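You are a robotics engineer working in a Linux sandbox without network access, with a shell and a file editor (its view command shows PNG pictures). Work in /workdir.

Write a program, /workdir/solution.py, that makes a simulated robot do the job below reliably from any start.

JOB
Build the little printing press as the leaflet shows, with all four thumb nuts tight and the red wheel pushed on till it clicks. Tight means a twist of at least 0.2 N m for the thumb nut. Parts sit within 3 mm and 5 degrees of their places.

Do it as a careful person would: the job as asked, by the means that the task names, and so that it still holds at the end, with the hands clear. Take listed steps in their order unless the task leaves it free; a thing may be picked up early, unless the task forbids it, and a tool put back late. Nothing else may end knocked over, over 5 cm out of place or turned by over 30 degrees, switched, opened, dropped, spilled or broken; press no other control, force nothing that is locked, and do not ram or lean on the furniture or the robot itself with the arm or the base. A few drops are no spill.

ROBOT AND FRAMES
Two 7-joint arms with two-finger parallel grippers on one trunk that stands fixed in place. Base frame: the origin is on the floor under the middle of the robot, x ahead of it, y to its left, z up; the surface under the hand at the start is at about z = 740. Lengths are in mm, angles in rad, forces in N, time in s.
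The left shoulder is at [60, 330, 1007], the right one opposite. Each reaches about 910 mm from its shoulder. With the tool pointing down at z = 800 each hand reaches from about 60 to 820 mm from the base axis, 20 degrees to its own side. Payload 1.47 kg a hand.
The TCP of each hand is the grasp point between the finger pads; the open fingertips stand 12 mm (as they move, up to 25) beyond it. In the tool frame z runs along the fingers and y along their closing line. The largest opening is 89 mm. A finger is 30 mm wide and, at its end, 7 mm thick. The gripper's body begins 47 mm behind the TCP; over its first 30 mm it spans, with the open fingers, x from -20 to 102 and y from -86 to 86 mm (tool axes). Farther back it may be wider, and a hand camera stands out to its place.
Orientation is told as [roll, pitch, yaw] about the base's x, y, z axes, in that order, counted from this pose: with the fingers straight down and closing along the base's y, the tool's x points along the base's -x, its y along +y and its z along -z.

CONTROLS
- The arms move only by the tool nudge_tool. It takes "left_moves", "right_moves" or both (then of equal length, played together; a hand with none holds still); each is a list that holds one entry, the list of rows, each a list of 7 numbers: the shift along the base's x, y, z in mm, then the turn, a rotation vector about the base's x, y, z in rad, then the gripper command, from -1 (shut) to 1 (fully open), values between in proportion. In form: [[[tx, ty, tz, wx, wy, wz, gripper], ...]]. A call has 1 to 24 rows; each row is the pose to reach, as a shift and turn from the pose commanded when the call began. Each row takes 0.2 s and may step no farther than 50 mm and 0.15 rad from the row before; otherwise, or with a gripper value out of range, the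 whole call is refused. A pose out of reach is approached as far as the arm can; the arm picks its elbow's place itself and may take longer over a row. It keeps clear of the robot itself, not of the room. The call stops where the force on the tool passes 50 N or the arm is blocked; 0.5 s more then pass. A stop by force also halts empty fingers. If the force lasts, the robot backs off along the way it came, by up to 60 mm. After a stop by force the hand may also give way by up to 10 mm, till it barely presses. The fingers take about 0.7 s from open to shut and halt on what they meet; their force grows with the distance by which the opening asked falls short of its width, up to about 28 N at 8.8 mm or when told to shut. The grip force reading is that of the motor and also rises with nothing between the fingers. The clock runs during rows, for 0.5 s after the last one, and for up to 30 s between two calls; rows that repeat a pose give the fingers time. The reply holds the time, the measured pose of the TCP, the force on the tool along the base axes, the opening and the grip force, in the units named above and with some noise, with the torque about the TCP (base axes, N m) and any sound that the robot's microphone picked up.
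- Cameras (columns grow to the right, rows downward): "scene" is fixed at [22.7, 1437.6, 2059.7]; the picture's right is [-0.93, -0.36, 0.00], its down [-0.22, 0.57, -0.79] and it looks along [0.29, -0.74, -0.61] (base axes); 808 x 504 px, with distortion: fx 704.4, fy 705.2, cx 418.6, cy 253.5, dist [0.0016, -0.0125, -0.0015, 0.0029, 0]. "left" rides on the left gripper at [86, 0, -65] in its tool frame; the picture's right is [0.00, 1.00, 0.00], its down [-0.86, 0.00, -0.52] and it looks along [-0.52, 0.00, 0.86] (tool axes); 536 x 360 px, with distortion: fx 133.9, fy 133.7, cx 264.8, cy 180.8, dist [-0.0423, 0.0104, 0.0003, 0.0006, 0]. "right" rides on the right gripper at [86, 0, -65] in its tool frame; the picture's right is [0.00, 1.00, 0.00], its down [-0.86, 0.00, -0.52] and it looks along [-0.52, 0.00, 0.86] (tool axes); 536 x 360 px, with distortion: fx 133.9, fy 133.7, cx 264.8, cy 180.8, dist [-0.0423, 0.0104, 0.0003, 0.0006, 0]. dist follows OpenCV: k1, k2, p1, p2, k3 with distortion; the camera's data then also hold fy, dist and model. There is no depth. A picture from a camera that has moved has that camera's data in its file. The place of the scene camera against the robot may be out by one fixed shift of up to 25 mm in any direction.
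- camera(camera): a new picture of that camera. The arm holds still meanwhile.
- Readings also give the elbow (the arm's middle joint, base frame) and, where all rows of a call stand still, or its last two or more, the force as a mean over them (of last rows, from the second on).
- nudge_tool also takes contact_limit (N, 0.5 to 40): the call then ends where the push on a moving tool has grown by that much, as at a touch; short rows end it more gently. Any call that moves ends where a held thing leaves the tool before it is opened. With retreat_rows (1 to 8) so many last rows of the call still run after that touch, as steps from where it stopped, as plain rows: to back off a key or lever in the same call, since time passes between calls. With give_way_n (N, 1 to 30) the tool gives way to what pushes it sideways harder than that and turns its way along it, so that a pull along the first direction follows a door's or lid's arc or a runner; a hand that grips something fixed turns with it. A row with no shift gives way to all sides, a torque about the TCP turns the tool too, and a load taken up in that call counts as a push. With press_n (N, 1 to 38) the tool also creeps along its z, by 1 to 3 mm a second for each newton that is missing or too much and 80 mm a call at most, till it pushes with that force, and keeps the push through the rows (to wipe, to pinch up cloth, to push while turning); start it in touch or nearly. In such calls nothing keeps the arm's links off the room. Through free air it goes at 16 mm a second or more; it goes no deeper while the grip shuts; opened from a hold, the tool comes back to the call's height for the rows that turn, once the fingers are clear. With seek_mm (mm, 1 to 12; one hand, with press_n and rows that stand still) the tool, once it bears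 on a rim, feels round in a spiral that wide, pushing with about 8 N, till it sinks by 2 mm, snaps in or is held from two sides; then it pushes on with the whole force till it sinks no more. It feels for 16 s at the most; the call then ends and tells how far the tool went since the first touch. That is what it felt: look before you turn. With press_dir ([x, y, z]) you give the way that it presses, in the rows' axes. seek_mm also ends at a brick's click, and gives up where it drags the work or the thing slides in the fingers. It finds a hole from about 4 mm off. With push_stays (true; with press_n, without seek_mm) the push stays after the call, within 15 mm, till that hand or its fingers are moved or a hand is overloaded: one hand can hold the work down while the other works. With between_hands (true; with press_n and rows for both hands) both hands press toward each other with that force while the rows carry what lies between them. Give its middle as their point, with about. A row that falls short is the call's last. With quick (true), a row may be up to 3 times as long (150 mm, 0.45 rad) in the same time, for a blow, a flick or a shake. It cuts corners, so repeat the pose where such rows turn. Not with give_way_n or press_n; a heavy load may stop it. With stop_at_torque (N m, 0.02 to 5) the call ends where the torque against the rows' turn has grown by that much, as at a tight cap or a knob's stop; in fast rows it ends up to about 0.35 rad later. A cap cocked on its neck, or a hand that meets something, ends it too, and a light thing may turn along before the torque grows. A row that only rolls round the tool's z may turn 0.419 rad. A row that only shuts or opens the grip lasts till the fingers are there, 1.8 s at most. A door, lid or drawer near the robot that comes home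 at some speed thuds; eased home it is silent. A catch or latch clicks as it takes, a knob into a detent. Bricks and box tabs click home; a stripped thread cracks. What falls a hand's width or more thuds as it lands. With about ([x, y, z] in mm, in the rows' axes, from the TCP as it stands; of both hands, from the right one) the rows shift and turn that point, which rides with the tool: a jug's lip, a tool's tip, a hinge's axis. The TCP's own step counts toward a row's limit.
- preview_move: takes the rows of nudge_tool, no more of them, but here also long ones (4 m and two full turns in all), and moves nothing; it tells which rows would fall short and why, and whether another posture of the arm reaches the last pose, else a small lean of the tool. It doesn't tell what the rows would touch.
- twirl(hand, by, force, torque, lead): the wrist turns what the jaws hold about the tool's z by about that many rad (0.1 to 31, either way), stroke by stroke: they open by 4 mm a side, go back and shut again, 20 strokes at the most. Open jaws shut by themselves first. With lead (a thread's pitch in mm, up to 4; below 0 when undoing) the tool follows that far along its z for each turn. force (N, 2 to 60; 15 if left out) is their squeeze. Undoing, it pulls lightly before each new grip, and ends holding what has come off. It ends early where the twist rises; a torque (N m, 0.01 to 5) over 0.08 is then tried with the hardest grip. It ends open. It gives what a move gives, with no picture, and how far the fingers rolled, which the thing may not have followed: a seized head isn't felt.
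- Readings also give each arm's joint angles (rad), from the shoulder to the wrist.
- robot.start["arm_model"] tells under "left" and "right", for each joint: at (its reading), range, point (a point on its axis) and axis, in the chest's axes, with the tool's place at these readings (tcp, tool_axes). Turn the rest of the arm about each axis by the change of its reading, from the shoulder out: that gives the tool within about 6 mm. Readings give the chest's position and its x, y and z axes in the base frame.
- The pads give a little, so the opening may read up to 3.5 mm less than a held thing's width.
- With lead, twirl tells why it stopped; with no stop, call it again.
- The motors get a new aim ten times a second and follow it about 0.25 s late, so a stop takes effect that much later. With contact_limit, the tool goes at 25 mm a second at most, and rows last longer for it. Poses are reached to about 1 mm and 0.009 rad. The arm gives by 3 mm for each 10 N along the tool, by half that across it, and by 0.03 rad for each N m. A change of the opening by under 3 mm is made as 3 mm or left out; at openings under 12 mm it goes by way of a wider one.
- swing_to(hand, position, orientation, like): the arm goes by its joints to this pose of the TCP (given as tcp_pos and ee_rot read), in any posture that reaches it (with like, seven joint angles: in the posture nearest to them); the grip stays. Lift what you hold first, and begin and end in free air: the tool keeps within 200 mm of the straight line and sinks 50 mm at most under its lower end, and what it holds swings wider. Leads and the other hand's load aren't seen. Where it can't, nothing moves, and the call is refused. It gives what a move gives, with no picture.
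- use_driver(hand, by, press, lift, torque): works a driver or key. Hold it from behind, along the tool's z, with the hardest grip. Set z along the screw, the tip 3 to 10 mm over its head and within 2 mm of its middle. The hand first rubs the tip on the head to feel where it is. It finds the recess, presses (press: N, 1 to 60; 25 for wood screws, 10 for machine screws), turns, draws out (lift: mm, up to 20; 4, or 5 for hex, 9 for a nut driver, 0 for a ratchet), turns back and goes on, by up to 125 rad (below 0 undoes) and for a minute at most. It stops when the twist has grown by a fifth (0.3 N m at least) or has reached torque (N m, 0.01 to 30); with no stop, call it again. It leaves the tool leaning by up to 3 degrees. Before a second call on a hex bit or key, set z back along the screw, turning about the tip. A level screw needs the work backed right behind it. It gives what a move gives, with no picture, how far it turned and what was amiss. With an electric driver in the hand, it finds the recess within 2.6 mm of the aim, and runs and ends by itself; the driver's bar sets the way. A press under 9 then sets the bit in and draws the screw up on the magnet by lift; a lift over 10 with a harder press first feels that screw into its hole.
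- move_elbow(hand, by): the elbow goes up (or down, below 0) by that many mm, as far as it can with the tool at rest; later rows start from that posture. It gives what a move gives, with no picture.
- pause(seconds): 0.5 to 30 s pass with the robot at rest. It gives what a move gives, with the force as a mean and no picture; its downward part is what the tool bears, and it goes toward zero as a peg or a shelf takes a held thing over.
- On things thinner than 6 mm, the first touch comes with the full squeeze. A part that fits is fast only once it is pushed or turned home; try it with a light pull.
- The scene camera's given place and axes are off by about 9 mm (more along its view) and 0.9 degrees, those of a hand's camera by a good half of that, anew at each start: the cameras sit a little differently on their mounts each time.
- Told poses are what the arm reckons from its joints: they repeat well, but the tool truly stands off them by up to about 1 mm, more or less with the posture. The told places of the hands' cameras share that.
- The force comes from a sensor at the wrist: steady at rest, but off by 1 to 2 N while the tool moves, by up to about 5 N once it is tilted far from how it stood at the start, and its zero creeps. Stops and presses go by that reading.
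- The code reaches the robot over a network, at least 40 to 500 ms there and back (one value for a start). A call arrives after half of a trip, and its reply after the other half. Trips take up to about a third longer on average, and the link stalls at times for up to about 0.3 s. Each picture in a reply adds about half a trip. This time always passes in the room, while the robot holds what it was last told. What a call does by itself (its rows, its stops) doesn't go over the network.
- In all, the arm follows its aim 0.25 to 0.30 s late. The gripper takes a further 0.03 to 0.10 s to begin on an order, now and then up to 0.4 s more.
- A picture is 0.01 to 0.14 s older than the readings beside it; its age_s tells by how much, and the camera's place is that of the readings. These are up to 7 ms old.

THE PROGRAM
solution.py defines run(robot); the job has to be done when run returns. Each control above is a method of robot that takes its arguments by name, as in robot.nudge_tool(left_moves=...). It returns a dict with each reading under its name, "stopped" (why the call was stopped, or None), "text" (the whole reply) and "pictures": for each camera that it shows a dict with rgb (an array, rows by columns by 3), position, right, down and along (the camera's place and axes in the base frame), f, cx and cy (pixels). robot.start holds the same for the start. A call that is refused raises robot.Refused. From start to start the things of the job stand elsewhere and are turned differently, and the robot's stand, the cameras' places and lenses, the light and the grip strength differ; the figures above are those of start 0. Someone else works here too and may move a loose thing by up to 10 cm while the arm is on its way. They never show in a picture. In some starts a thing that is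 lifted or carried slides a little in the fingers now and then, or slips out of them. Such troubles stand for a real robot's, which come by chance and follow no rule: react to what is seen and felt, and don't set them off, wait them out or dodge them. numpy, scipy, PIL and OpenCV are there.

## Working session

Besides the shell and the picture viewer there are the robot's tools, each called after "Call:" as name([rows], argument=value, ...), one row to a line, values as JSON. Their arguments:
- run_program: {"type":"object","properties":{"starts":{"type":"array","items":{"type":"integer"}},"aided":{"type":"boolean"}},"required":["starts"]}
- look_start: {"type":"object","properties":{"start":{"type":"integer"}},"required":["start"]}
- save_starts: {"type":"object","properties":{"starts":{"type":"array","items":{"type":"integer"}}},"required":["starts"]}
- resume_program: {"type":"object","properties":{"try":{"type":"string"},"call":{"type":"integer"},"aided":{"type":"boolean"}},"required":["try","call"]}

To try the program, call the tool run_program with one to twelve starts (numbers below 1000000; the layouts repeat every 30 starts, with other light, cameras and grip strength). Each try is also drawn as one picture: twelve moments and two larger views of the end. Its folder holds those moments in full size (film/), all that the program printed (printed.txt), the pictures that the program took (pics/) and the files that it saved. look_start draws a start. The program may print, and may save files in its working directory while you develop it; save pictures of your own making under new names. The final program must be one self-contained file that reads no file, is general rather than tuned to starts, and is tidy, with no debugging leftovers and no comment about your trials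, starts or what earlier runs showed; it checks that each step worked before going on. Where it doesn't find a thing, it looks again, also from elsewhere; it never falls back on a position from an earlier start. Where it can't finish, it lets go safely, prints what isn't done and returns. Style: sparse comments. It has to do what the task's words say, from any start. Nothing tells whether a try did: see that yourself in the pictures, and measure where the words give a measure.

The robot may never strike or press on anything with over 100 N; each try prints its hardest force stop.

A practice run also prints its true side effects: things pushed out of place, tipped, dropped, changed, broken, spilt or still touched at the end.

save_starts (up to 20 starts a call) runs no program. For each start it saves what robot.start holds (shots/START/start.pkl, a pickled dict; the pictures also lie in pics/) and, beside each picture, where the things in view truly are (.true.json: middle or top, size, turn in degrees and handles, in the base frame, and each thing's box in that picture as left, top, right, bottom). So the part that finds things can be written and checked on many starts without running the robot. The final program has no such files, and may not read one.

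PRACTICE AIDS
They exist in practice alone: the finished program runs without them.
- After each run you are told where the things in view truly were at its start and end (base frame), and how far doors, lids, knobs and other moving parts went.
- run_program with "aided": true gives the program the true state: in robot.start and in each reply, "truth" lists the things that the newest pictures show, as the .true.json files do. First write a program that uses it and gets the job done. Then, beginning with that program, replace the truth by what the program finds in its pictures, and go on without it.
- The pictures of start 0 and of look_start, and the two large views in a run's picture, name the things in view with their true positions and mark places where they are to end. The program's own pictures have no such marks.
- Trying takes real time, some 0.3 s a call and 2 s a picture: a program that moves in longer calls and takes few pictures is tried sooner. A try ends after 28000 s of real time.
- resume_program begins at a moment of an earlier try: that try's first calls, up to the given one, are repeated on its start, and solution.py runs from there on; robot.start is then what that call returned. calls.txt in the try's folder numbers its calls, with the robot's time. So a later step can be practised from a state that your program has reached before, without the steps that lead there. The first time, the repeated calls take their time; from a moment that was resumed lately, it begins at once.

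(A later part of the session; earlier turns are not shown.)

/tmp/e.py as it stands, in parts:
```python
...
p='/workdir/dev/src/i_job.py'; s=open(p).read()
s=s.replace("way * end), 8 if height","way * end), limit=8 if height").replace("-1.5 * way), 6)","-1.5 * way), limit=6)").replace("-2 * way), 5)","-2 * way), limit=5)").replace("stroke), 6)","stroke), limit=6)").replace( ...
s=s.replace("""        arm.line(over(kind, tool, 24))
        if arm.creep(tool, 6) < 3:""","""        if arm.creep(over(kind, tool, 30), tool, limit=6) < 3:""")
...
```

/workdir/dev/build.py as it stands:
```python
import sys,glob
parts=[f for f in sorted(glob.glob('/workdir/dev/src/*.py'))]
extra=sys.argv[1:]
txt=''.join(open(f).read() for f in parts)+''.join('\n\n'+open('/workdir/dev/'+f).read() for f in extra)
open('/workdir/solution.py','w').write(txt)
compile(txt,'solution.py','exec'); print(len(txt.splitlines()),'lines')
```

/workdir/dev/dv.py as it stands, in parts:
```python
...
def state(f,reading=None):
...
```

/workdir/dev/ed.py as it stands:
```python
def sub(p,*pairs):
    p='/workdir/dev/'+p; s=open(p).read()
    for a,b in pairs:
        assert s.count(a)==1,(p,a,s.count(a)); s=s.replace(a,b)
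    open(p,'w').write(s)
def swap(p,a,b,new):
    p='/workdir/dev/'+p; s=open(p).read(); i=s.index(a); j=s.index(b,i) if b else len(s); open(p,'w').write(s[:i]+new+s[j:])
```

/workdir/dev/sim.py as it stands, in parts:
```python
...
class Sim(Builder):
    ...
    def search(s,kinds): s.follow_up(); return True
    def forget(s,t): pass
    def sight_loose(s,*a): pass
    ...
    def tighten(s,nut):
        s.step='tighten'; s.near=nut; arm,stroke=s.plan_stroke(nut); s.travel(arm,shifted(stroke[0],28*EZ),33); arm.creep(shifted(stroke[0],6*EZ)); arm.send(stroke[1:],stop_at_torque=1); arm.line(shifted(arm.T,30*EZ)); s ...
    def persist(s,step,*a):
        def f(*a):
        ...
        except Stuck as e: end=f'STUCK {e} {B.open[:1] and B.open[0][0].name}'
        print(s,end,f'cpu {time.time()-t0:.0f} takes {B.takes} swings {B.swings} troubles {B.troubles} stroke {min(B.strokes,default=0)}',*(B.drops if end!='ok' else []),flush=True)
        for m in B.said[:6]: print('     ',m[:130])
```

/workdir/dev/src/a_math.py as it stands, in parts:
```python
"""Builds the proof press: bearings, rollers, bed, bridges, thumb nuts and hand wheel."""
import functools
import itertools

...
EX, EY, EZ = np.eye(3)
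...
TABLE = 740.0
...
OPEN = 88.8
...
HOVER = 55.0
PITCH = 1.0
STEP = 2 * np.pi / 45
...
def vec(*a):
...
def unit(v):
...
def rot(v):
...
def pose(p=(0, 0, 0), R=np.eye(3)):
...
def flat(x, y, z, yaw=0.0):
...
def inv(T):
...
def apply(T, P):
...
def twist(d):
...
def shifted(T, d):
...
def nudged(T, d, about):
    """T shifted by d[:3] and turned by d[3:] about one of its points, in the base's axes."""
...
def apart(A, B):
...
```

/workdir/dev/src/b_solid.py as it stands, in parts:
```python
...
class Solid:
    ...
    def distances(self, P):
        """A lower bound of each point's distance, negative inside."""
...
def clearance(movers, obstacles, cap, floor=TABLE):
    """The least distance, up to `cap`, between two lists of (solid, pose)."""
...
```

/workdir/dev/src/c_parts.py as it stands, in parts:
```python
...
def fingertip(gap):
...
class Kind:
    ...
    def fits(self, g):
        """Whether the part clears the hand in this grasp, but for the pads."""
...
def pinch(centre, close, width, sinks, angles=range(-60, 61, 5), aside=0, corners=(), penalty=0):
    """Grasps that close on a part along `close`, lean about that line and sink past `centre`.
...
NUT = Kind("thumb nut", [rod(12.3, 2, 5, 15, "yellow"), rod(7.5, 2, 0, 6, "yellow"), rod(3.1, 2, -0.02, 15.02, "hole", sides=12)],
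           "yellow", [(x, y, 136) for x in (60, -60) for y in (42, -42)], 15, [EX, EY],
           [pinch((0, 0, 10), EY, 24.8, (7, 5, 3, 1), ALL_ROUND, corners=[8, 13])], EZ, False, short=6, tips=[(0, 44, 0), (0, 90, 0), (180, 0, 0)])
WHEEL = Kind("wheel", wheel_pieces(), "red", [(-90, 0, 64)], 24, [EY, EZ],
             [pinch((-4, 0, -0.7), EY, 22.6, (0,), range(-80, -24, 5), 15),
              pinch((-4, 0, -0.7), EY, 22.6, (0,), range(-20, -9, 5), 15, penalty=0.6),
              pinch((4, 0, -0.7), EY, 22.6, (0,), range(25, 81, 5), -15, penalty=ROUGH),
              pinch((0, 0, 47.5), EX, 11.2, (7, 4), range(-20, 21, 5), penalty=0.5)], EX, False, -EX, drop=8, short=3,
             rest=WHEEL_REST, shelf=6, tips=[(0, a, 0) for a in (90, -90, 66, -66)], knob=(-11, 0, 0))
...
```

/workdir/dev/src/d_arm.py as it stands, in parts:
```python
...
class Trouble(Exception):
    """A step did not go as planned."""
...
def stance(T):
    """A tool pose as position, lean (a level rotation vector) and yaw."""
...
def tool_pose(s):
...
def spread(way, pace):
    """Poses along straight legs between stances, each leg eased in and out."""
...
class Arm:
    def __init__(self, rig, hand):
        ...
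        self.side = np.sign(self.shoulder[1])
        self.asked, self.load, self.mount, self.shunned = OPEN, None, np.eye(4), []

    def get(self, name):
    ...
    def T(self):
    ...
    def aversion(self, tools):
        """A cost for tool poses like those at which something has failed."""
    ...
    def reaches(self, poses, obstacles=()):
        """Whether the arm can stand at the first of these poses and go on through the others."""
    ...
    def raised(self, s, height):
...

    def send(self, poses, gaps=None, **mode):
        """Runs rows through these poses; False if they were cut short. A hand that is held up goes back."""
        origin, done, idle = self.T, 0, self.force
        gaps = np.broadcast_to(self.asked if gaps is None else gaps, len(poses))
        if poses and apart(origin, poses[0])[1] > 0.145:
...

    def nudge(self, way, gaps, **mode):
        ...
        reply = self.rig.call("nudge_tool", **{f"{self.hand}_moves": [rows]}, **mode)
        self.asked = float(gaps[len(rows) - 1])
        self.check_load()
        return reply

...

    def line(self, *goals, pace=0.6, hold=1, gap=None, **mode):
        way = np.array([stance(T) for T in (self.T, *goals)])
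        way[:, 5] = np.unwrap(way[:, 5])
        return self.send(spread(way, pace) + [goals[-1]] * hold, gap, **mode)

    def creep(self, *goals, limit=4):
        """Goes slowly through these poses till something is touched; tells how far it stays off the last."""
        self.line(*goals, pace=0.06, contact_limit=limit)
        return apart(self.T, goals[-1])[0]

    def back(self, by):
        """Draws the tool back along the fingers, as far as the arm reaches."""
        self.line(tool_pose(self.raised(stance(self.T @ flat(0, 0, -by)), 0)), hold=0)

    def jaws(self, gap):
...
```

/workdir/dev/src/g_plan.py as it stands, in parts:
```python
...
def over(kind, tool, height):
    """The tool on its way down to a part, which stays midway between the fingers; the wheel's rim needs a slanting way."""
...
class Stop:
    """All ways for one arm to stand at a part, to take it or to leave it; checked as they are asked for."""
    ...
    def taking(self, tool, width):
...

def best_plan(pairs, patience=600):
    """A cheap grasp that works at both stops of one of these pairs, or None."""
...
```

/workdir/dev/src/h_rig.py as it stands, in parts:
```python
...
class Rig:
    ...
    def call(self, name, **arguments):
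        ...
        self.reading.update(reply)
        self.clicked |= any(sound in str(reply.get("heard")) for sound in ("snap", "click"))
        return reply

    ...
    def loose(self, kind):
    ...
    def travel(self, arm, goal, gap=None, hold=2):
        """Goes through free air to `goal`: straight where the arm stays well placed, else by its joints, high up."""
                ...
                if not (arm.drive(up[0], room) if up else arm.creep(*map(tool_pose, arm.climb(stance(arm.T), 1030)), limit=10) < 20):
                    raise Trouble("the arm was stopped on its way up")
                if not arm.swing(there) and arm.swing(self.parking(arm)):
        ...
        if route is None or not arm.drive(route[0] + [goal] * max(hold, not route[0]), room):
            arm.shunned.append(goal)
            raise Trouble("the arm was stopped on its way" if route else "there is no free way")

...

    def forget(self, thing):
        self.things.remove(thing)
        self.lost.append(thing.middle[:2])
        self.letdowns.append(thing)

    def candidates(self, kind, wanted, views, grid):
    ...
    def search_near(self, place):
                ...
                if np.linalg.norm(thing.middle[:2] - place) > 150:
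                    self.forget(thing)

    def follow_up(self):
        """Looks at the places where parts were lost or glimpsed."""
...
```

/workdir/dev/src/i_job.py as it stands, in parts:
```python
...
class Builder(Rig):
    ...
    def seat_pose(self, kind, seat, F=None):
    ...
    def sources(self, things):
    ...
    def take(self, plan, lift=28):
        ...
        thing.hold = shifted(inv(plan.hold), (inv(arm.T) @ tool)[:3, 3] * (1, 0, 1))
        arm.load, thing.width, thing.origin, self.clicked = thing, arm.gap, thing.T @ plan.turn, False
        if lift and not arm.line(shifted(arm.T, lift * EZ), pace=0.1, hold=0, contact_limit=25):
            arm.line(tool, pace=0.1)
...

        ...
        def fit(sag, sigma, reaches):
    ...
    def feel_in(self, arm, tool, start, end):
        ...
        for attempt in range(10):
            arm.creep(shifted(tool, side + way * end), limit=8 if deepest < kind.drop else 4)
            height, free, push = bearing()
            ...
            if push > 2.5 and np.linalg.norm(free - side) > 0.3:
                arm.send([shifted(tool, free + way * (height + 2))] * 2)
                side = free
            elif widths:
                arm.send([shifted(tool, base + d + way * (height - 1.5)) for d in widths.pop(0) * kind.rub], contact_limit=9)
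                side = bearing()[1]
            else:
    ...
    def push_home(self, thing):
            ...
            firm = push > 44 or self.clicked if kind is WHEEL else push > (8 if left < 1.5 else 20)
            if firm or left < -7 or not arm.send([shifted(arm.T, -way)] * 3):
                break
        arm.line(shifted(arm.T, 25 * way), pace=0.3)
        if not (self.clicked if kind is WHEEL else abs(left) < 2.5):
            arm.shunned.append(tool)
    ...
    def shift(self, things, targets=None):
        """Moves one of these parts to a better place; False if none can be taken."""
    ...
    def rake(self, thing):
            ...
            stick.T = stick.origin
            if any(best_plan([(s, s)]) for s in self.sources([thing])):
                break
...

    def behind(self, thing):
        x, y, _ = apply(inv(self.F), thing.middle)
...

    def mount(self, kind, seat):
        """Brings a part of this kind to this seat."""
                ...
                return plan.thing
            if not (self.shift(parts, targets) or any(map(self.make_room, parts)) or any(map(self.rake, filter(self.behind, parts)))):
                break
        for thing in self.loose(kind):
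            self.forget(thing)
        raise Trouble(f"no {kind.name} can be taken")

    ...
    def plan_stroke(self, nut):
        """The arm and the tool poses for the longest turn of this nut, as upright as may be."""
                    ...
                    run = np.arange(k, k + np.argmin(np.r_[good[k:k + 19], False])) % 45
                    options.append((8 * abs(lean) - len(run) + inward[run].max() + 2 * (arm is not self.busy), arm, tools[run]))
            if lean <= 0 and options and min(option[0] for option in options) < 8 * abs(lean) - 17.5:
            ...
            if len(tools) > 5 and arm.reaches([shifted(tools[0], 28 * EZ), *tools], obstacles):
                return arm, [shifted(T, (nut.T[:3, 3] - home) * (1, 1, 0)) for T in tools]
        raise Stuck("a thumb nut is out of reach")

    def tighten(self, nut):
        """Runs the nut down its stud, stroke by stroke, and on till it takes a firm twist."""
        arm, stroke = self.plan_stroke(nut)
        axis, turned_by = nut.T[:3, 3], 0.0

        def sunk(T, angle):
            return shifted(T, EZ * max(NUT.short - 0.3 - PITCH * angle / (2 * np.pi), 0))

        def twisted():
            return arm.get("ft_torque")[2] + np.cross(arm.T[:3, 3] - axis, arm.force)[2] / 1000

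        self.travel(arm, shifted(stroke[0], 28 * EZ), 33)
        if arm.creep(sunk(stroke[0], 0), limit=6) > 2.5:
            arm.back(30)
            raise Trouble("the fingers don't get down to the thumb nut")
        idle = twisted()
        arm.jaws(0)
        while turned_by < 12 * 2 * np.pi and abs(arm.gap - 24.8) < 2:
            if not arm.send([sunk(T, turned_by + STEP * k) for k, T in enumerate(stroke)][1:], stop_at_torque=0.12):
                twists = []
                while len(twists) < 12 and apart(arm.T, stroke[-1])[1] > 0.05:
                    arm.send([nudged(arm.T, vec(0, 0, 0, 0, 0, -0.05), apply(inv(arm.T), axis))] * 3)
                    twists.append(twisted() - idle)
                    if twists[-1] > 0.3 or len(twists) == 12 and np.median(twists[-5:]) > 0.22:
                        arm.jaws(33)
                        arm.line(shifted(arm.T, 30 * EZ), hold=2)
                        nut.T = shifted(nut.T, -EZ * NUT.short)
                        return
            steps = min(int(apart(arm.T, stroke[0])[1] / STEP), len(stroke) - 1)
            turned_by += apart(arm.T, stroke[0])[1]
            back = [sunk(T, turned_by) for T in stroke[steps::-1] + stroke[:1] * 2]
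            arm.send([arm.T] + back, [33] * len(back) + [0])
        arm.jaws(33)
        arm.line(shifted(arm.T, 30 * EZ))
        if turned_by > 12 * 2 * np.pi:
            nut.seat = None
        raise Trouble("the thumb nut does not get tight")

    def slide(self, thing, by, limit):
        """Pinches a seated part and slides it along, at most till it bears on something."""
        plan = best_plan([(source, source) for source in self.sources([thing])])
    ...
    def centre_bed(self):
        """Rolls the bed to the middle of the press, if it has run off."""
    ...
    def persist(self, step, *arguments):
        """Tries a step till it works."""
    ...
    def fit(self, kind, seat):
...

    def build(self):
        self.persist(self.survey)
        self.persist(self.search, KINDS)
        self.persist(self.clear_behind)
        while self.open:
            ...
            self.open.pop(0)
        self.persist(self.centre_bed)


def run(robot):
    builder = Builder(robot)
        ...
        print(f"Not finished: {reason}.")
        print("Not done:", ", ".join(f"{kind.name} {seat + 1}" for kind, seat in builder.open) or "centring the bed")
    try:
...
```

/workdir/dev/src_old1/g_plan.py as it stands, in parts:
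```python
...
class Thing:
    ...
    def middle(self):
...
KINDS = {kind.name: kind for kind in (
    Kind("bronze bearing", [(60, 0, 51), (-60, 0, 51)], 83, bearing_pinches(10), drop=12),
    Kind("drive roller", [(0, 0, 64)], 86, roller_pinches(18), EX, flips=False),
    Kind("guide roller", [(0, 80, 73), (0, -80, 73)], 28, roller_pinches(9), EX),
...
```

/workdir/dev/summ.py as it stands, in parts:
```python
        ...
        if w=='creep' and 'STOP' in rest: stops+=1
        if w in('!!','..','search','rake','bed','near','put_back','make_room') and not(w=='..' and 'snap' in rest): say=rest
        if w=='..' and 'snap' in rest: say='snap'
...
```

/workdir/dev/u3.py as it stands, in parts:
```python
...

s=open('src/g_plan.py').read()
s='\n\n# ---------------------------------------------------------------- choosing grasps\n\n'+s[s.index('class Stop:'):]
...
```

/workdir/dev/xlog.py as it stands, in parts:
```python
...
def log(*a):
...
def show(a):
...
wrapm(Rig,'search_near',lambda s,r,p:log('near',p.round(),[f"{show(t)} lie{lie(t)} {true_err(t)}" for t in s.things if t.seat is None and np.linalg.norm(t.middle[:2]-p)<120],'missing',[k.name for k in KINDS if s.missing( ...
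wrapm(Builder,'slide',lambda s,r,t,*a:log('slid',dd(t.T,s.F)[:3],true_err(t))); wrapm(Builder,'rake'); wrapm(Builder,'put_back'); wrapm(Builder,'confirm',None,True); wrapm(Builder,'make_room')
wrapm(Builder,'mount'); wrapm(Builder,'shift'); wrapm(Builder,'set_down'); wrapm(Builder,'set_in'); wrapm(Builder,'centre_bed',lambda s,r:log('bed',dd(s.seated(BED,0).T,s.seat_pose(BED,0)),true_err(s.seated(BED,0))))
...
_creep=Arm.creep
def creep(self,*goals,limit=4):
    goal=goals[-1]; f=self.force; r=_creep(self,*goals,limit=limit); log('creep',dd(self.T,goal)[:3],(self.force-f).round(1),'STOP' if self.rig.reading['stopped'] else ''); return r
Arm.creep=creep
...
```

```bash
cd /workdir/dev; sed -n 60,86p src/b_solid.py; cp -r src src_old4; python - <<'E'
from ed import *
sub('src/a_math.py',('import functools\n','import copy\nimport functools\n'))
sub('src/d_arm.py',
('self.asked, self.load, self.mount, self.shunned = OPEN, None, np.eye(4), []','self.aim, self.asked, self.load, self.mount, self.shunned = self.T, OPEN, None, np.eye(4), []'),
('''    def send(self, poses, gaps=None, **mode):
        """Runs rows through these poses; False if they were cut short. A hand that is held up goes back."""
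        origin, done, idle = self.T, 0, self.force
''','''    def send(self, poses, gaps=None, sprung=False, **mode):
        """Runs rows through these poses; False if they were cut short. A hand that is held up goes back.

        The rows count from where the tool is or, if it is `sprung` by what it bears on, from its last aim."""
        origin, done, idle = self.aim if sprung else self.T, 0, self.force
'''),
('''        self.asked = float(gaps[len(rows) - 1])
''','''        self.aim, self.asked = self.T if reply["stopped"] else way[-1], float(gaps[len(rows) - 1])
'''),
('''    def line(self, *goals, pace=0.6, hold=1, gap=None, **mode):
        way = np.array([stance(T) for T in (self.T, *goals)])
        way[:, 5] = np.unwrap(way[:, 5])
        return self.send(spread(way, pace) + [goals[-1]] * hold, gap, **mode)

    def creep(self, *goals, limit=4):
        """Goes slowly through these poses till something is touched; tells how far it stays off the last."""
        self.line(*goals, pace=0.06, contact_limit=limit)
        return apart(self.T, goals[-1])[0]

    def back(self, by):
        """Draws the tool back along the fingers, as far as the arm reaches."""
        self.line(tool_pose(self.raised(stance(self.T @ flat(0, 0, -by)), 0)), hold=0)
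''','''    def line(self, *goals, pace=0.6, hold=1, sprung=False, **mode):
        way = np.array([stance(T) for T in (self.aim if sprung else self.T, *goals)])
        way[:, 5] = np.unwrap(way[:, 5])
        return self.send(spread(way, pace) + [goals[-1]] * hold, sprung=sprung, **mode)

    def creep(self, *goals, limit=4, sprung=False):
        """Goes slowly through these poses till something is touched; tells how far it stays off the last."""
        self.line(*goals, pace=0.06, sprung=sprung, contact_limit=limit)
        return apart(self.T, goals[-1])[0]
'''))
sub('src/h_rig.py',
('''        self.clicked |= any(sound in str(reply.get("heard")) for sound in ("snap", "click"))
''','''        snap, click, pop = (str(reply.get("heard")).rfind(sound) for sound in ("snap", "click", "pop"))
        if max(snap, click, pop) >= 0:
            self.clicked = max(snap, click) > pop
'''),
('''    def forget(self, thing):
        self.things.remove(thing)
        self.lost.append(thing.middle[:2])
        self.letdowns.append(thing)
''','''    def forget(self, thing, in_vain=False):
        self.things.remove(thing)
        self.lost.append(thing.middle[:2])
        if in_vain:
            self.letdowns.append(thing)
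'''))
sub('src/g_plan.py',('''def best_plan(pairs''','''def graspable(arms, thing, obstacles):
    stops = [Stop(arm, thing, thing.T, obstacles) for arm in arms]
    return best_plan([(stop, stop) for stop in stops]) is not None


def lump(thing, way):
    """A stand-in for a part that is to slide this way: the fingers close round it anyhow, or push it, shut."""
    kind, P = copy.copy(thing.kind), apply(thing.T, thing.solid.corners)
    centre, grasps = np.r_[thing.middle[:2], P[:, 2].min() + 8], []
    for close in map(level, range(0, 180, 15)):
        span = (P - centre) @ close
        if np.ptp(span) < 64:
            grasps += pinch(centre + close * (span.max() + span.min()) / 2, close, np.ceil(np.ptp(span)), (6, 3, 0), corners=[8])
    for close, half in ((way, 8), (np.cross(EZ, way), 16)):
        grasps += pinch(centre - way * (((centre - P) @ way).max() + half + 8), close, 0, (6, 3), corners=[8, 14], penalty=1)
    holds, kind.widths, kind.penalties = map(np.array, zip(*grasps))
    kind.holds, kind.turns = inv(thing.T) @ holds, np.eye(4)[None]
    return Thing(kind, thing.T)


def best_plan(pairs'''))
sub('src/i_job.py',
('''            self.forget(thing)
            raise Trouble(f"the {kind.name} is not where it was")''','''            self.forget(thing, True)
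            raise Trouble(f"the {kind.name} is not where it was")'''),
('''                self.forget(thing)
            raise Trouble(f"the {kind.name} was missed")''','''                self.forget(thing, True)
            raise Trouble(f"the {kind.name} was missed")'''),
('''        arm.load, thing.width, thing.origin, self.clicked = thing, arm.gap, thing.T @ plan.turn, False
        if lift and not arm.line(shifted(arm.T, lift * EZ), pace=0.1, hold=0, contact_limit=25):''',
'''        arm.load, thing.width, thing.origin = thing, arm.gap, thing.T @ plan.turn
        self.clicked &= kind is not WHEEL
        if lift and not arm.line(shifted(arm.T, lift * EZ), pace=0.1, hold=0, contact_limit=17):'''),
('arm.creep(shifted(tool, side + way * end), limit=8 if deepest < kind.drop else 4)','arm.creep(shifted(tool, side + way * end), limit=8 if deepest < kind.drop else 4, sprung=attempt > 0)'),
('''                arm.send([shifted(tool, free + way * (height + 2))] * 2)
''','''                arm.send([shifted(tool, free + way * (height + 2))] * 2, sprung=True)
'''),
('''                arm.send([shifted(tool, base + d + way * (height - 1.5)) for d in widths.pop(0) * kind.rub], contact_limit=9)
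''','''                rub = [shifted(tool, base + d + way * (height - 1.5)) for d in widths.pop(0) * kind.rub]
                arm.send(rub, sprung=True, contact_limit=9)
'''),
('''            if firm or left < -7 or not arm.send([shifted(arm.T, -way)] * 3):
                break
        arm.line(shifted(arm.T, 25 * way), pace=0.3)
''','''            if firm or left < -7 or not arm.send([shifted(arm.aim, -way)] * 3, sprung=True):
                break
        arm.line(shifted(tool, 3 * way), pace=0.02, hold=0, sprung=True)
        arm.line(shifted(tool, 25 * way), pace=0.3)
'''),
('if any(best_plan([(s, s)]) for s in self.sources([thing])):','if graspable(self.arms, thing, self.obstacles(thing)):'),
('''            if not (self.shift(parts, targets) or any(map(self.make_room, parts)) or any(map(self.rake, filter(self.behind, parts)))):
                break
        for thing in self.loose(kind):
            self.forget(thing)
''','''            if not (self.shift(parts, targets) or self.free(parts)):
                break
        for thing in self.loose(kind):
            self.forget(thing, True)
'''),
('self.persist(self.clear_behind)','self.persist(self.clear_site)'),
('''        self.persist(self.centre_bed)


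def run''','''        self.persist(self.finish)


def run'''),
('''    def build(self):''','''    def finish(self):
        """Centres the bed, which the wheel may have moved, and makes sure that the wheel has stayed on."""
        self.centre_bed()
        if not self.clicked:
            self.fit(WHEEL, 0)
            self.centre_bed()

    def build(self):'''),
('or "centring the bed")','or "the last check of bed and wheel")'))
swap('src/i_job.py','    def behind(self, thing):','    def mount(self','''    def plan_drag(self, thing):
        """A plan to slide a part along the table, and its stroke: the one that ends in the most room, if the hand can."""
        obstacles, options = self.obstacles(thing), []
        outward = unit((thing.middle - self.F[:3, 3]) * (1, 1, 0))

        def room(stroke):
            return clearance([(thing.solid, shifted(thing.T, stroke))], obstacles, 60, 0)

        here = room(0 * EX)
        for way, length in itertools.product(map(level, range(0, 360, 15)), (40, 80)):
            rooms = [room(way * d) for d in range(20, length + 1, 20)]
            gain = rooms[-1] - here + length * (0.2 * way @ outward - 0.1 * way[0] - 0.03)
            if min(rooms) > min(here, 2) - 1 and gain > 1 and thing.middle[0] + length * way[0] > 310:
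                options.append((gain, way * length))
        for _, stroke in sorted(options, key=lambda option: -option[0]):
            part, goal = lump(thing, unit(stroke)), shifted(thing.T, stroke)
            plan = best_plan([(Stop(arm, part, part.T, obstacles), Stop(arm, part, goal, obstacles, 20)) for arm in self.arms], 60)
            if plan:
                return plan, stroke
        return None, None

    def drag(self, thing):
        """Slides a part that can't be gripped properly into the open."""
        plan, stroke = self.plan_drag(thing)
        if plan is None:
            return False
        arm, kind, tool, gap = plan.arm, plan.thing.kind, thing.T @ plan.hold, plan.gap * (plan.width > 0)
        self.travel(arm, over(kind, tool, HOVER), gap)
        if arm.creep(over(kind, tool, 30), tool, limit=6) < 4:
            arm.jaws(0)
            arm.creep(shifted(tool, stroke + EZ), limit=10)
            thing.T = shifted(thing.T, (arm.T - tool)[:3, 3] * (1, 1, 0))
            arm.jaws(gap)
        arm.shunned.append(tool)
        arm.line(tool_pose(arm.raised(stance(over(kind, arm.T, 30)), 0)), pace=0.2, contact_limit=15)
        self.forget(thing)
        self.follow_up()
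        return True

    def make_room(self, thing):
        """Moves a loose part away that keeps the fingers from this one."""
        gaps = {t: t.solid.distances(apply(inv(t.T), thing.middle[None]))[0] for t in self.things if t.seat is None}
        near = [t for t in sorted(gaps, key=gaps.get) if t is not thing and gaps[t] < 60 + thing.solid.radius + 20]
        for k, other in enumerate(near):
            if graspable(self.arms, thing, self.obstacles(thing, *near[:k + 1])) and self.shift([other]):
                return True
        return False

    def behind(self, thing):
        x, y, _ = apply(inv(self.F), thing.middle)
        return 72 < x < 200 and abs(y) < 125

    def free(self, parts):
        """Does something to get one of these parts within reach; False if nothing can be done."""
        return any(map(self.make_room, parts)) or any(map(self.rake, filter(self.behind, parts))) or any(map(self.drag, parts))

    def shut_in(self, thing):
        """Whether the press, as it grows, will keep the hand from a small part."""
        built = [(kind.solid, self.seat_pose(kind, seat)) for kind, seat in self.open if KINDS.index(kind) <= KINDS.index(thing.kind)]
        return self.behind(thing) or not graspable(self.arms, thing, self.obstacles(*self.things) + built)

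    def clear_site(self):
        """Fetches small parts from behind and beside the frame, while there is still room for the hand."""
        for _ in range(14):
            parts = [t for t in self.things if not t.kind.rest and self.shut_in(t)]
            parts.sort(key=lambda t: -abs(t.middle[1] - self.F[1, 3]))
            if not (self.shift(parts) or self.free(parts)):
                return

''')
swap('src/i_job.py','    def tighten(self, nut):','    def slide(self','''    def tighten(self, nut):
        """Runs the nut down its stud, stroke by stroke, and on till it takes a firm twist."""
        arm, stroke = self.plan_stroke(nut)
        axis, turned_by = nut.T[:3, 3], 0.0

        def twisted():
            return arm.get("ft_torque")[2] + np.cross(arm.T[:3, 3] - axis, arm.force)[2] / 1000

        def leave():
            arm.jaws(33)
            arm.line(shifted(arm.T, 30 * EZ), hold=2)

        self.travel(arm, shifted(stroke[0], 28 * EZ), 33)
        if arm.creep(stroke[0], limit=6) > 2.5:
            arm.shunned.append(stroke[0])
            leave()
            raise Trouble("the fingers don't get down to the thumb nut")
        idle = twisted()
        arm.jaws(0)
        while turned_by < 11 * 2 * np.pi and abs(arm.gap - 24.3) < 2.5:
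            if not arm.send(stroke[1:], sprung=True, stop_at_torque=0.12):
                twists = []
                while len(twists) < 12 and apart(arm.aim, stroke[-1])[1] > 0.05:
                    arm.send([nudged(arm.aim, vec(0, 0, 0, 0, 0, -0.05), apply(inv(arm.aim), axis))] * 3, sprung=True)
                    twists.append(twisted() - idle)
                    if twists[-1] > 0.3 or len(twists) == 12 and np.median(twists[-5:]) > 0.22:
                        leave()
                        nut.T = shifted(nut.T, -EZ * NUT.short)
                        return
            angle = apart(arm.aim, stroke[0])[1]
            back = stroke[min(int(angle / STEP), len(stroke) - 1)::-1] + stroke[:1] * 2
            arm.send([arm.aim] + back, [33] * len(back) + [0], sprung=True)
            turned_by += angle
        # A nut that has not taken the thread comes off with a light pull.
        if arm.gap > 20 and arm.creep(shifted(arm.T, 22 * EZ), limit=6) < 4:
            nut.hold, nut.width, nut.seat, arm.load = inv(stroke[0]) @ nut.T, arm.gap, None, nut
        else:
            leave()
        raise Trouble("the thumb nut does not get tight")

''')
sub('src/i_job.py',('''                return arm, [shifted(T, (nut.T[:3, 3] - home) * (1, 1, 0)) for T in tools]''',
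'''                heights = np.arange(len(tools))[::-1] * PITCH / 45
                return arm, [shifted(T, (nut.T[:3, 3] - home) * (1, 1, 0) + h * EZ) for T, h in zip(tools, heights)]'''),
('''                    options.append((8 * abs(lean) - len(run) + inward[run].max() + 2 * (arm is not self.busy), arm, tools[run]))''',
'''                    cost = 8 * abs(lean) - len(run) + inward[run].max() + 2 * (arm is not self.busy) + 8 * arm.aversion(tools[k:k + 1])[0]
                    options.append((cost, arm, tools[run]))'''))
sub('src/h_rig.py',('''                    raise Trouble("the arm was stopped on its way up")''','''                    arm.shunned.append(goal)
                    raise Trouble("the arm was stopped on its way up")'''))
sub('xlog.py',("def creep(self,*goals,limit=4):","def creep(self,*goals,**k):"),("_creep(self,*goals,limit=limit)","_creep(self,*goals,**k)"),("wrapm(Builder,'rake');","wrapm(Builder,'rake'); wrapm(Builder,'drag'); wrapm(Builder,'plan_drag',lambda s,r,t:log('drag plan',r[0] and show(r[0]),r[1]),True);"))
sub('summ.py',("'rake','bed'","'rake','drag','bed'"))
E
grep -n "gap=\|\.back(" src/*.py | cut -c1-160
```

```text
        near[(near >= far) | (near <= 0)] = np.inf
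        piece, reach = near.argmin(1), near.min(1)
        face = (entering == reach[:, None]).argmax(1)
        return reach, np.where(np.isfinite(reach), piece, -1), self.normals[face]

    def distances(self, P):
        """A lower bound of each point's distance, negative inside."""
        return np.maximum.reduceat(P @ self.normals.T - self.levels, self.first, axis=1).min(1)

    def distance(self, P, cap):
        return self.distances(P[np.all((P > self.low - cap) & (P < self.high + cap), 1)]).min(initial=cap)


def clearance(movers, obstacles, cap, floor=TABLE):
    """The least distance, up to `cap`, between two lists of (solid, pose)."""
    least = cap
    for A, TA in movers:
        lowest = apply(TA, A.corners)[:, 2].min()
        least = min(least, lowest - floor)
        for B, TB in obstacles:
            if np.linalg.norm(apply(TA, A.middle) - apply(TB, B.middle)) < A.radius + B.radius + cap \
                    and lowest < apply(TB, B.corners)[:, 2].max() + cap:
                M = inv(TB) @ TA
                least = min(least, B.distance(apply(M, A.probes), cap), A.distance(apply(inv(M), B.probes), cap))
    return least


src/h_rig.py:46:    def travel(self, arm, goal, gap=None, hold=2):
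src/h_rig.py:148:    def view_of(self, thing, arm, tool, gap=None):
```

```bash
cd /workdir/dev; python - <<'E'
from ed import *
sub('src/i_job.py',("if min(rooms) > min(here, 2) - 1 and gain > 1 and thing.middle[0] + length * way[0] > 310:","if here < 45 and min(rooms) > min(here, 2) - 1 and gain > 1 and thing.middle[0] + length * way[0] > 310:"),
("gaps[t] < 60 + thing.solid.radius + 20","gaps[t] < 80 + thing.solid.radius"))
sub('sim.py',("    def forget(s,t): pass","    def forget(s,t,v=False): pass\n    def drag(s,t):\n        s.step='drag '+t.kind.name; s.near=t; r=super().drag(t); s.drops.append(f'DRAG{int(r)}'); return r\n    def finish(s): pass"),
("arm.creep(shifted(stroke[0],6*EZ))","arm.creep(stroke[0])"),
("*(B.drops if end!='ok' else [])","*(B.drops if end!='ok' else [d for d in B.drops if 'DRAG' in d])"))
E
cat > t_d.py <<'E'
from dv import *
fs=sorted(glob.glob('/workdir/runs/027_start71/state_*')); print([f[-8:-4] for f in fs])
B=state('027_start71/state_0713')
for t in B.loose(NUT):
    t0=time.time(); p,s=B.plan_drag(t); print(t.middle,p and (p.arm.hand,p.width,p.gap,stance(t.T@p.hold).round(2)),s,time.time()-t0)
B=state('027_start71/state_0100'); t0=time.time()
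print([(t.kind.name,t.middle.round()) for t in B.things if not t.kind.rest and B.shut_in(t)],time.time()-t0)
E
export OMP_NUM_THREADS=1 OPENBLAS_NUM_THREADS=1; python t_d.py
```

```text
['0027', '0107', '0129', '0150', '0167', '0184', '0213', '0238', '0257', '0320', '0533', '0549', '0564', '0630', '0713', '1556']
[797.25  28.53 747.54] None None 1.5041348934173584
[ 568.25 -175.06  747.92] None None 3.6519572734832764Traceback (most recent call last):
  File "/workdir/dev/t_d.py", line 6, in <module>
    B=state('027_start71/state_0100'); t0=time.time()
  File "/workdir/dev/dv.py", line 50, in state
    d=pickle.load(open(sorted(glob.glob(f'/workdir/runs/{f}*'))[0],'rb')); bot=FakeRig(); bot.start=d.get('reading',reading); bot.Refused=KeyError; B=Builder(bot); B.leaflet=d.get('leaflet',flat(210,-60,0)); B.F=d['F']
                       ~~~~~~~~~~~~~~~~~~~~~~~~~~~~~~~~~~~~~~~~^^^
IndexError: list index out of range
```

```bash
cd /workdir/dev; cat > t_d.py <<'E'
from dv import *
B=state('027_start71/state_0713')
t=B.loose(NUT)[1]; ob=B.obstacles(t); print(t.middle,t.T[2,:3],clearance([(t.solid,t.T)],ob,60,0),[ (x.kind.name,x.middle.round()) for x in B.things if x.seat is None])
for st in (vec(-40,0,0),vec(0,-80,0)):
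    part=lump(t,unit(st))
    for arm in B.arms:
        a=Stop(arm,part,part.T,ob); b=Stop(arm,part,shifted(t.T,st),ob,20); print(st,arm.hand,len(a.cost),len(b.cost),set(part.kind.widths[a.grasps]))
        for i in np.argsort(a.cost)[:6]:
            tool=a.tools[i]; w=part.kind.widths[a.grasps[i]]
            print('  ',w,stance(tool).round(2),part.kind.fits(a.grasps[i]),round(a.room(w,tool,shifted(tool,15*EZ)),1),a.taking(tool,w))
B=state('027_start71/state_0107'); t0=time.time()
print([(t.kind.name,t.middle.round()) for t in B.things if not t.kind.rest and B.shut_in(t)],time.time()-t0)
E
python t_d.py
```

```text
[ 568.25 -175.06  747.92] [-0.61  0.14  0.78] -2.861249535286106 [('wheel', array([817.,  92., 797.])), ('thumb nut', array([797.,  29., 748.])), ('thumb nut', array([ 568., -175.,  748.]))]
[-40.   0.   0.] left 0 146 set()
[-40.   0.   0.] right 0 160 set()
[  0. -80.   0.] left 0 14 set()
[  0. -80.   0.] right 0 249 set()
[('thumb nut', array([797.,  29., 748.]))] 2.9059534072875977
```

```bash
cd /workdir/dev; python - <<'E'
from ed import *
swap('src/g_plan.py','    centre, grasps = np.r_','    holds, kind.widths','''    centre, spots = np.r_[thing.middle[:2], P[:, 2].min() + 8], []
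    for close in map(level, range(0, 180, 15)):
        span = (P - centre) @ close
        if np.ptp(span) < 64:
            spots.append((centre + close * (span.max() + span.min()) / 2, close, np.ceil(np.ptp(span))))
    rear = centre - way * ((centre - P) @ way).max()
    spots += [(rear - 16 * way, way, 0), (rear - 30 * way, np.cross(EZ, way), 0)]
    grasps = [grasp for (spot, close, width), aside in itertools.product(spots, (0, 7, -7, 12, -12))
              for grasp in pinch(spot, close, width, (5, 2, -1), range(-60, 61, 10), aside, penalty=(not width) + 0.04 * abs(aside))]
''')
E
cat >> t_d.py <<'E'
B=state('027_start71/state_0713')
for t in B.loose(NUT):
    t0=time.time(); p,s=B.plan_drag(t); print(t.middle,p and (p.arm.hand,p.width,p.gap,stance(t.T@p.hold).round(2)),s,time.time()-t0)
E
python t_d.py
```

```text
[ 568.25 -175.06  747.92] [-0.61  0.14  0.78] -2.861249535286106 [('wheel', array([817.,  92., 797.])), ('thumb nut', array([797.,  29., 748.])), ('thumb nut', array([ 568., -175.,  748.]))]
[-40.   0.   0.] left 5 284 {np.float64(26.0), np.float64(27.0)}
   26.0 [ 552.1  -172.27  768.85   -0.05   -0.17   -0.26] True -3.0 (inf, 0)
   27.0 [ 556.86 -176.36  769.68    0.     -0.17    0.  ] True 1.5 (inf, 0)
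   27.0 [ 556.86 -176.36  769.68    0.     -0.17   -3.14] True 1.3 (inf, 0)
   27.0 [ 551.93 -176.36  768.81    0.     -0.17    0.  ] True 1.6 (np.float64(0.17784541398887085), np.float64(51.0))
   27.0 [ 551.93 -176.36  768.81    0.     -0.17   -3.14] True 1.6 (np.float64(0.6578454139888709), np.float64(51.0))
[-40.   0.   0.] right 5 328 {np.float64(26.0), np.float64(27.0)}
   26.0 [ 552.1  -172.27  768.85   -0.05   -0.17   -0.26] True -3.0 (inf, 0)
   27.0 [ 556.86 -176.36  769.68    0.     -0.17   -3.14] True 1.3 (inf, 0)
   27.0 [ 551.93 -176.36  768.81    0.     -0.17   -3.14] True 1.6 (np.float64(0.6578454139888709), np.float64(51.0))
   27.0 [ 551.93 -176.36  768.81    0.     -0.17    0.  ] True 1.6 (np.float64(0.17784541398887085), np.float64(51.0))
   27.0 [ 556.86 -176.36  769.68    0.     -0.17    0.  ] True 1.5 (inf, 0)
[  0. -80.   0.] left 7 45 {np.float64(0.0), np.float64(26.0), np.float64(27.0)}
   26.0 [ 552.1  -172.27  768.85   -0.05   -0.17   -0.26] True -3.0 (inf, 0)
   27.0 [ 556.86 -176.36  769.68    0.     -0.17    0.  ] True 1.5 (inf, 0)
   27.0 [ 556.86 -176.36  769.68    0.     -0.17   -3.14] True 1.3 (inf, 0)
   27.0 [ 551.93 -176.36  768.81    0.     -0.17    0.  ] True 1.6 (np.float64(0.17784541398887085), np.float64(51.0))
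   27.0 [ 551.93 -176.36  768.81    0.     -0.17   -3.14] True 1.6 (np.float64(0.6578454139888709), np.float64(51.0))
   0.0 [ 556.95 -147.26  769.13    0.     -0.17   -3.14] True -9.3 (inf, 0)
[  0. -80.   0.] right 7 460 {np.float64(0.0), np.float64(26.0), np.float64(27.0)}
   26.0 [ 552.1  -172.27  768.85   -0.05   -0.17   -0.26] True -3.0 (inf, 0)
   27.0 [ 556.86 -176.36  769.68    0.     -0.17   -3.14] True 1.3 (inf, 0)
   0.0 [ 556.95 -147.26  769.13    0.     -0.17   -3.14] True -9.3 (inf, 0)
   27.0 [ 551.93 -176.36  768.81    0.     -0.17   -3.14] True 1.6 (np.float64(0.6578454139888709), np.float64(51.0))
   0.0 [ 556.95 -147.26  769.13    0.     -0.17    0.  ] True -11.3 (inf, 0)
   27.0 [ 551.93 -176.36  768.81    0.     -0.17    0.  ] True 1.6 (np.float64(0.17784541398887085), np.float64(51.0))
[('thumb nut', array([797.,  29., 748.]))] 2.8722565174102783
[797.25  28.53 747.54] None None 2.1167922019958496
[ 568.25 -175.06  747.92] ('left', np.float64(27.0), np.float64(51.0), array([ 551.93, -176.36,  768.81,    0.  ,   -0.17,    0.  ])) [-77.27 -20.71   0.  ] 0.5387609004974365
```

```bash
cd /workdir/dev; python - <<'E'
from ed import *
swap('src/g_plan.py','    grasps = [grasp for (spot','    holds, kind.widths','''    for (spot, close, width), lean, aside in itertools.product(spots, np.radians(range(-60, 61, 10)), range(-16, 17, 4)):
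        z = rot(close * lean) @ -EZ
        x = np.cross(close, z)
        tip = spot + aside * np.cross(close, EZ) + (15.3 * abs(x[2]) - 5) * EZ
        if abs((spot - tip) @ x) < 14 and (spot - tip) @ z < 1:
            penalty = (not width) + 0.04 * abs((spot - tip) @ x) + 0.05 * max((spot - tip) @ z + 4, 0)
            grasps += [(pose(tip - fingertip(width) * z, np.c_[s * x, s * close, z]), width, penalty) for s in (1, -1)]
''')
sub('src/g_plan.py',("centre, spots = np.r_[thing.middle[:2], P[:, 2].min() + 8], []","centre, spots, grasps = np.r_[thing.middle[:2], max(P[:, 2].min(), TABLE) + 8], [], []"))
E
python t_d.py | tail -3; export OMP_NUM_THREADS=1 OPENBLAS_NUM_THREADS=1; (timeout 1500 python sim.py "range(0,60,2)" 0.15 > o0.txt 2>&1 & timeout 1500 python sim.py "range(1,60,2)" 0.15 > o1.txt 2>&1; wait) > /dev/null 2>&1 &
sleep 1
```

```text
[('thumb nut', array([797.,  29., 748.]))] 2.9494845867156982
[797.25  28.53 747.54] None None 1.4104559421539307
[ 568.25 -175.06  747.92] ('left', np.float64(27.0), np.float64(37.0), array([ 555.92, -176.36,  770.19,    0.  ,   -0.17,    0.  ])) [-77.27 -20.71   0.  ] 0.5446703433990479
```

```bash
cd /workdir/dev; cat > x3.py <<'E'
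def run(robot):
    B=restore(robot,'/workdir/runs/027_start71/state_0713.pkl'); far=B.loose(NUT)[0]
    far.seat=3; B.open.pop(1)
    carry_on(B,2)
E
python build.py xlog.py xres.py x3.py
```

```text
2125 lines
```

Call:
resume_program(try="027_start71", call=713, aided=true)

```text
start 71: the program ran to its end; ended at 2621 s after 289 calls; force stops 0; side effects: press wheel on the floor; picture: runs/029_start71/film.png
truly, at the start (base frame, mm): bronze bearing middle [433.0, -80.0, 750.0], turned -5.0 degrees; white bearing middle [724.0, -572.0, 753.0], turned 16.0 degrees; black bridge middle [430.0, -256.0, 753.0], turned -46.0 degrees; bronze bearing middle [517.0, -506.0, 750.0], turned -110.0 degrees; white bearing middle [613.0, -534.0, 753.0], turned 44.0 degrees; black bridge middle [502.0, -391.0, 753.0], turned 56.0 degrees; drive roller middle [672.0, 83.0, 766.0], turned -88.0 degrees; dark top roller middle [683.0, 158.0, 768.0], turned -88.0 degrees; orange guide roller middle [681.0, 225.0, 757.0], turned -88.0 degrees; orange guide roller middle [679.0, 275.0, 757.0], turned -88.0 degrees; brown press bed middle [678.0, -359.0, 767.0], turned -116.0 degrees; thumb nut middle [783.0, -81.0, 747.0], turned -140.0 degrees; thumb nut middle [542.0, 286.0, 747.0], turned 132.0 degrees; thumb nut middle [504.0, 45.0, 747.0], turned -54.0 degrees; thumb nut middle [415.0, 118.0, 747.0], turned 22.0 degrees; red hand wheel middle [817.0, 92.0, 798.0], turned -114.0 degrees
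truly, at the end (base frame, mm): bronze bearing middle [590.0, -100.0, 801.0], turned -90.0 degrees; white bearing middle [710.0, -100.0, 853.0], turned 90.0 degrees; black bridge middle [710.0, -100.0, 881.0], turned -90.0 degrees; white bearing middle [590.0, -100.0, 853.0], turned 90.0 degrees; black bridge middle [590.0, -99.0, 881.0], turned 90.0 degrees; drive roller middle [635.0, -100.0, 804.0], turned -90.0 degrees; dark top roller middle [650.0, -100.0, 848.0], turned 90.0 degrees; orange guide roller middle [650.0, -20.0, 813.0], turned 90.0 degrees; orange guide roller middle [650.0, -180.0, 813.0], turned 90.0 degrees; brown press bed middle [649.0, -99.0, 833.0], turned 90.0 degrees; thumb nut middle [797.0, 30.0, 747.0], turned -91.0 degrees; thumb nut middle [710.0, -142.0, 883.0], turned 94.0 degrees; thumb nut middle [590.0, -58.0, 883.0], turned 132.0 degrees; thumb nut middle [710.0, -58.0, 883.0], turned -61.0 degrees; bed rest middle [678.0, -359.0, 748.0], turned -116.0 degrees
stuck no wheel was found
```

```bash
cd /workdir/runs/029_start71; grep -vE "frame \[|swing" log.txt | cut -c1-190 | head -70
```

```text
 713   1891 mount thumb nut 2
 713   1891   shift
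 713   1891   make_room thumb nut@[ 568. -175.  748.]
 713   1891   drag thumb nut@[ 568. -175.  748.]
 713   1891     drag plan <left thumb nut@[ 568. -175.  748.] w27.0 gap37 d0 [  0. -10.   0.]->[  0. -10.   0.]> [-77.27 -20.71   0.  ]
 718   1914     creep [ 0.1 -0.5 -0.1] [0.4 0.5 0.5] 
 721   1923     creep [0.3 0.8 0.5] [-0.5 -0.6 -0.3] 
 723   1926     forget thumb nut@[ 491. -195.  748.]
 723   1926     search_near [ 491. -195.]
 733   1947       near [ 491. -195.] ['thumb nut@[ 487. -197.  752.] lie90 truth-est [-0.4 -0.7  0.1]'] missing []
 733   1947   shift
 733   1947     take <left thumb nut@[ 487. -197.  752.] w24.8 gap49 d6 [-3. 10. 15.]->[  0. -36.   0.]>
 739   1964       examine 0.33 [ 0.1 -0.3 -0.1 -0.   0.   0.2] truth-est [-0.5 -0.4  0.1]
 740   1970       creep [0.1 0.2 0.5] [-0.2  0.   0.1] 
 742   1974       !! Trouble the thumb nut slipped
 742   1974 forget thumb nut@[ 486. -197.  780.]
 742   1974 search_near [ 486. -197.]
 751   1994   near [ 486. -197.] ['thumb nut@[ 505. -191.  747.] lie180 truth-est [ 0.6  0.3 -0.3]'] missing []
 751   1994 mount thumb nut 2
 751   1994   shift
 751   1994     take <right thumb nut@[ 505. -191.  747.] w24.8 gap49 d10 [ 49.   9. -79.]->[ -0. -40.   0.]>
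 754   2010       examine 0.55 [ 0.  -0.4  0.1  0.   0.  -0. ] truth-est [ 0.6  0.7 -0.4]
 755   2016       creep [ 0.9 -0.5  0. ] [-0.3 -0.2  0. ] 
 757   2020       held gap 23.0 truth-est [-0.4  1.7 28.6]
 757   2020     set_down right 10.0
 761   2030       load 0.37 [ 1.8 -0.2  0.5  0.   0.2  0. ] truth-est [ 0.1 -0.2  0.2]
 763   2034       creep [ 0.1 -0.6 -0.4] [0.1 0.  0. ] 
 765   2038       forget thumb nut@[430. -11. 762.]
 765   2038     search_near [430. -11.]
 772   2053       near [430. -11.] ['thumb nut@[430.  -1. 752.] lie90 truth-est [ 0.2  0.9 -0.1]'] missing []
 772   2053   take <left thumb nut@[430.  -1. 752.] w24.8 gap49 d0 [-2. 35.  4.]->[-22. -50. -24.]>
 778   2069     examine 0.61 [ 0.  -0.4 -0.  -0.   0.  -1. ] truth-est [ 0.2  1.5 -0.1]
 779   2075     creep [ 0.1  0.  -0.1] [-0.2  0.   0.4] 
 781   2078     held gap 23.0 truth-est [ 1.2  0.5 27.9]
 781   2078   set_in <left thumb nut@[430.  -2. 752.] w24.8 gap49 d0 [-2. 35.  3.]->[-22. -50. -24.]> 2
 784   2086     load 0.25 [-1.   0.1 -0.3 -0.   0.1  0. ] truth-est [ 0.5  0.3 -0.8]
 787   2091     creep [-0.2  0.1 11. ] [ 0.1 -0.2 -0.3] STOP
 790   2104     creep [-0.3  0.4  1.6] [ 3.  -0.9  0. ] STOP
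 793   2108 gauge [ 0.1  0.3 -0.2] 0.47 1.9 truth-est [-0.4  0.9 -0.7]
 793   2108 tighten thumb nut@[590. -59. 890.]
 793   2108   stroke left 19 [   0.   -0. -144.]
 796   2121   creep [ 0.2  0.  -0.6] [-0.4  0.3  0. ] 
 837   2296   tight
 837   2296 mount wheel 0
 837   2296   take <left wheel@[817.  92. 797.] w22.6 gap47 d0 [-11. -23. 155.]->[ -0. -25. 180.]>
 840   2300     examine 0.37 [-0.6 -0.2  0.1 -0.  -0.1  0.8] truth-est [1.2 0.4 0.7]
 841   2306     creep [0.  0.  0.3] [ 0.5  0.  -0.1] 
 843   2310     held gap 24.0 truth-est [ 0.2 -0.6 28.7]
 843   2310   set_in <left wheel@[816.  92. 797.] w22.6 gap47 d0 [-10. -23. 156.]->[ -0. -25. 180.]> 0
 847   2320     load 0.48 [ 0.1  0.4  0.3 -0.3 -5.7  0.4] truth-est [ 0.7  1.  -0.7]
 850   2326     creep [-18.4   0.1  -0.8] [ 0.3 -0.5  0.1] STOP
 853   2339     creep [-1.4 -0.5  0.6] [-2.1  1.9  0.4] 
 856   2343 gauge [-0.2 -0.  -1. ] 0.6 2.9 truth-est [0.8 0.4 0. ]
 856   2343 push_home wheel@[ 557. -100.  804.]
 856   2343   push left [  0. -45.   0.]
 860   2356   creep [-2.8 -0.5 -0.7] [ 0.  -0.3  0.2] STOP
 878   2382   .. nudge_tool stop= None heard= snap  [('left', array([ 524., -101.,  810.]), array([-24.,  13.,   8.]))]
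 880   2389   .. nudge_tool stop= None heard= pop  [('left', array([ 493., -101.,  811.]), array([ 2.,  1., -1.]))]
 880   2389   !! Trouble the wheel does not go home
 881   2389 gauge [-26.9   0.3   1.5] 0.47 2.7 truth-est [-27.2   0.4   2. ]
 886   2399 gauge [-2.2  0.3 -0.2] 0.04 -2.6 truth-est [-197.2  592.4  196. ]
 886   2399 forget wheel@[ 555. -100.  804.]
 886   2399 !! Trouble the wheel is not in its seat
 886   2399 search_near [ 555. -100.]
 892   2411   near [ 555. -100.] [] missing ['wheel']
 892   2411 mount wheel 0
 892   2411   search
 904   2438     .. nudge_tool stop= None heard= thud, thud  [('left', array([ 360.,  470., 1030.]), array([0., 0., 0.]))]
 905   2441     .. nudge_tool stop= None heard= thud  [('left', array([520., 230., 990.]), array([0., 1., 1.]))]
1002   2621     searched False
```

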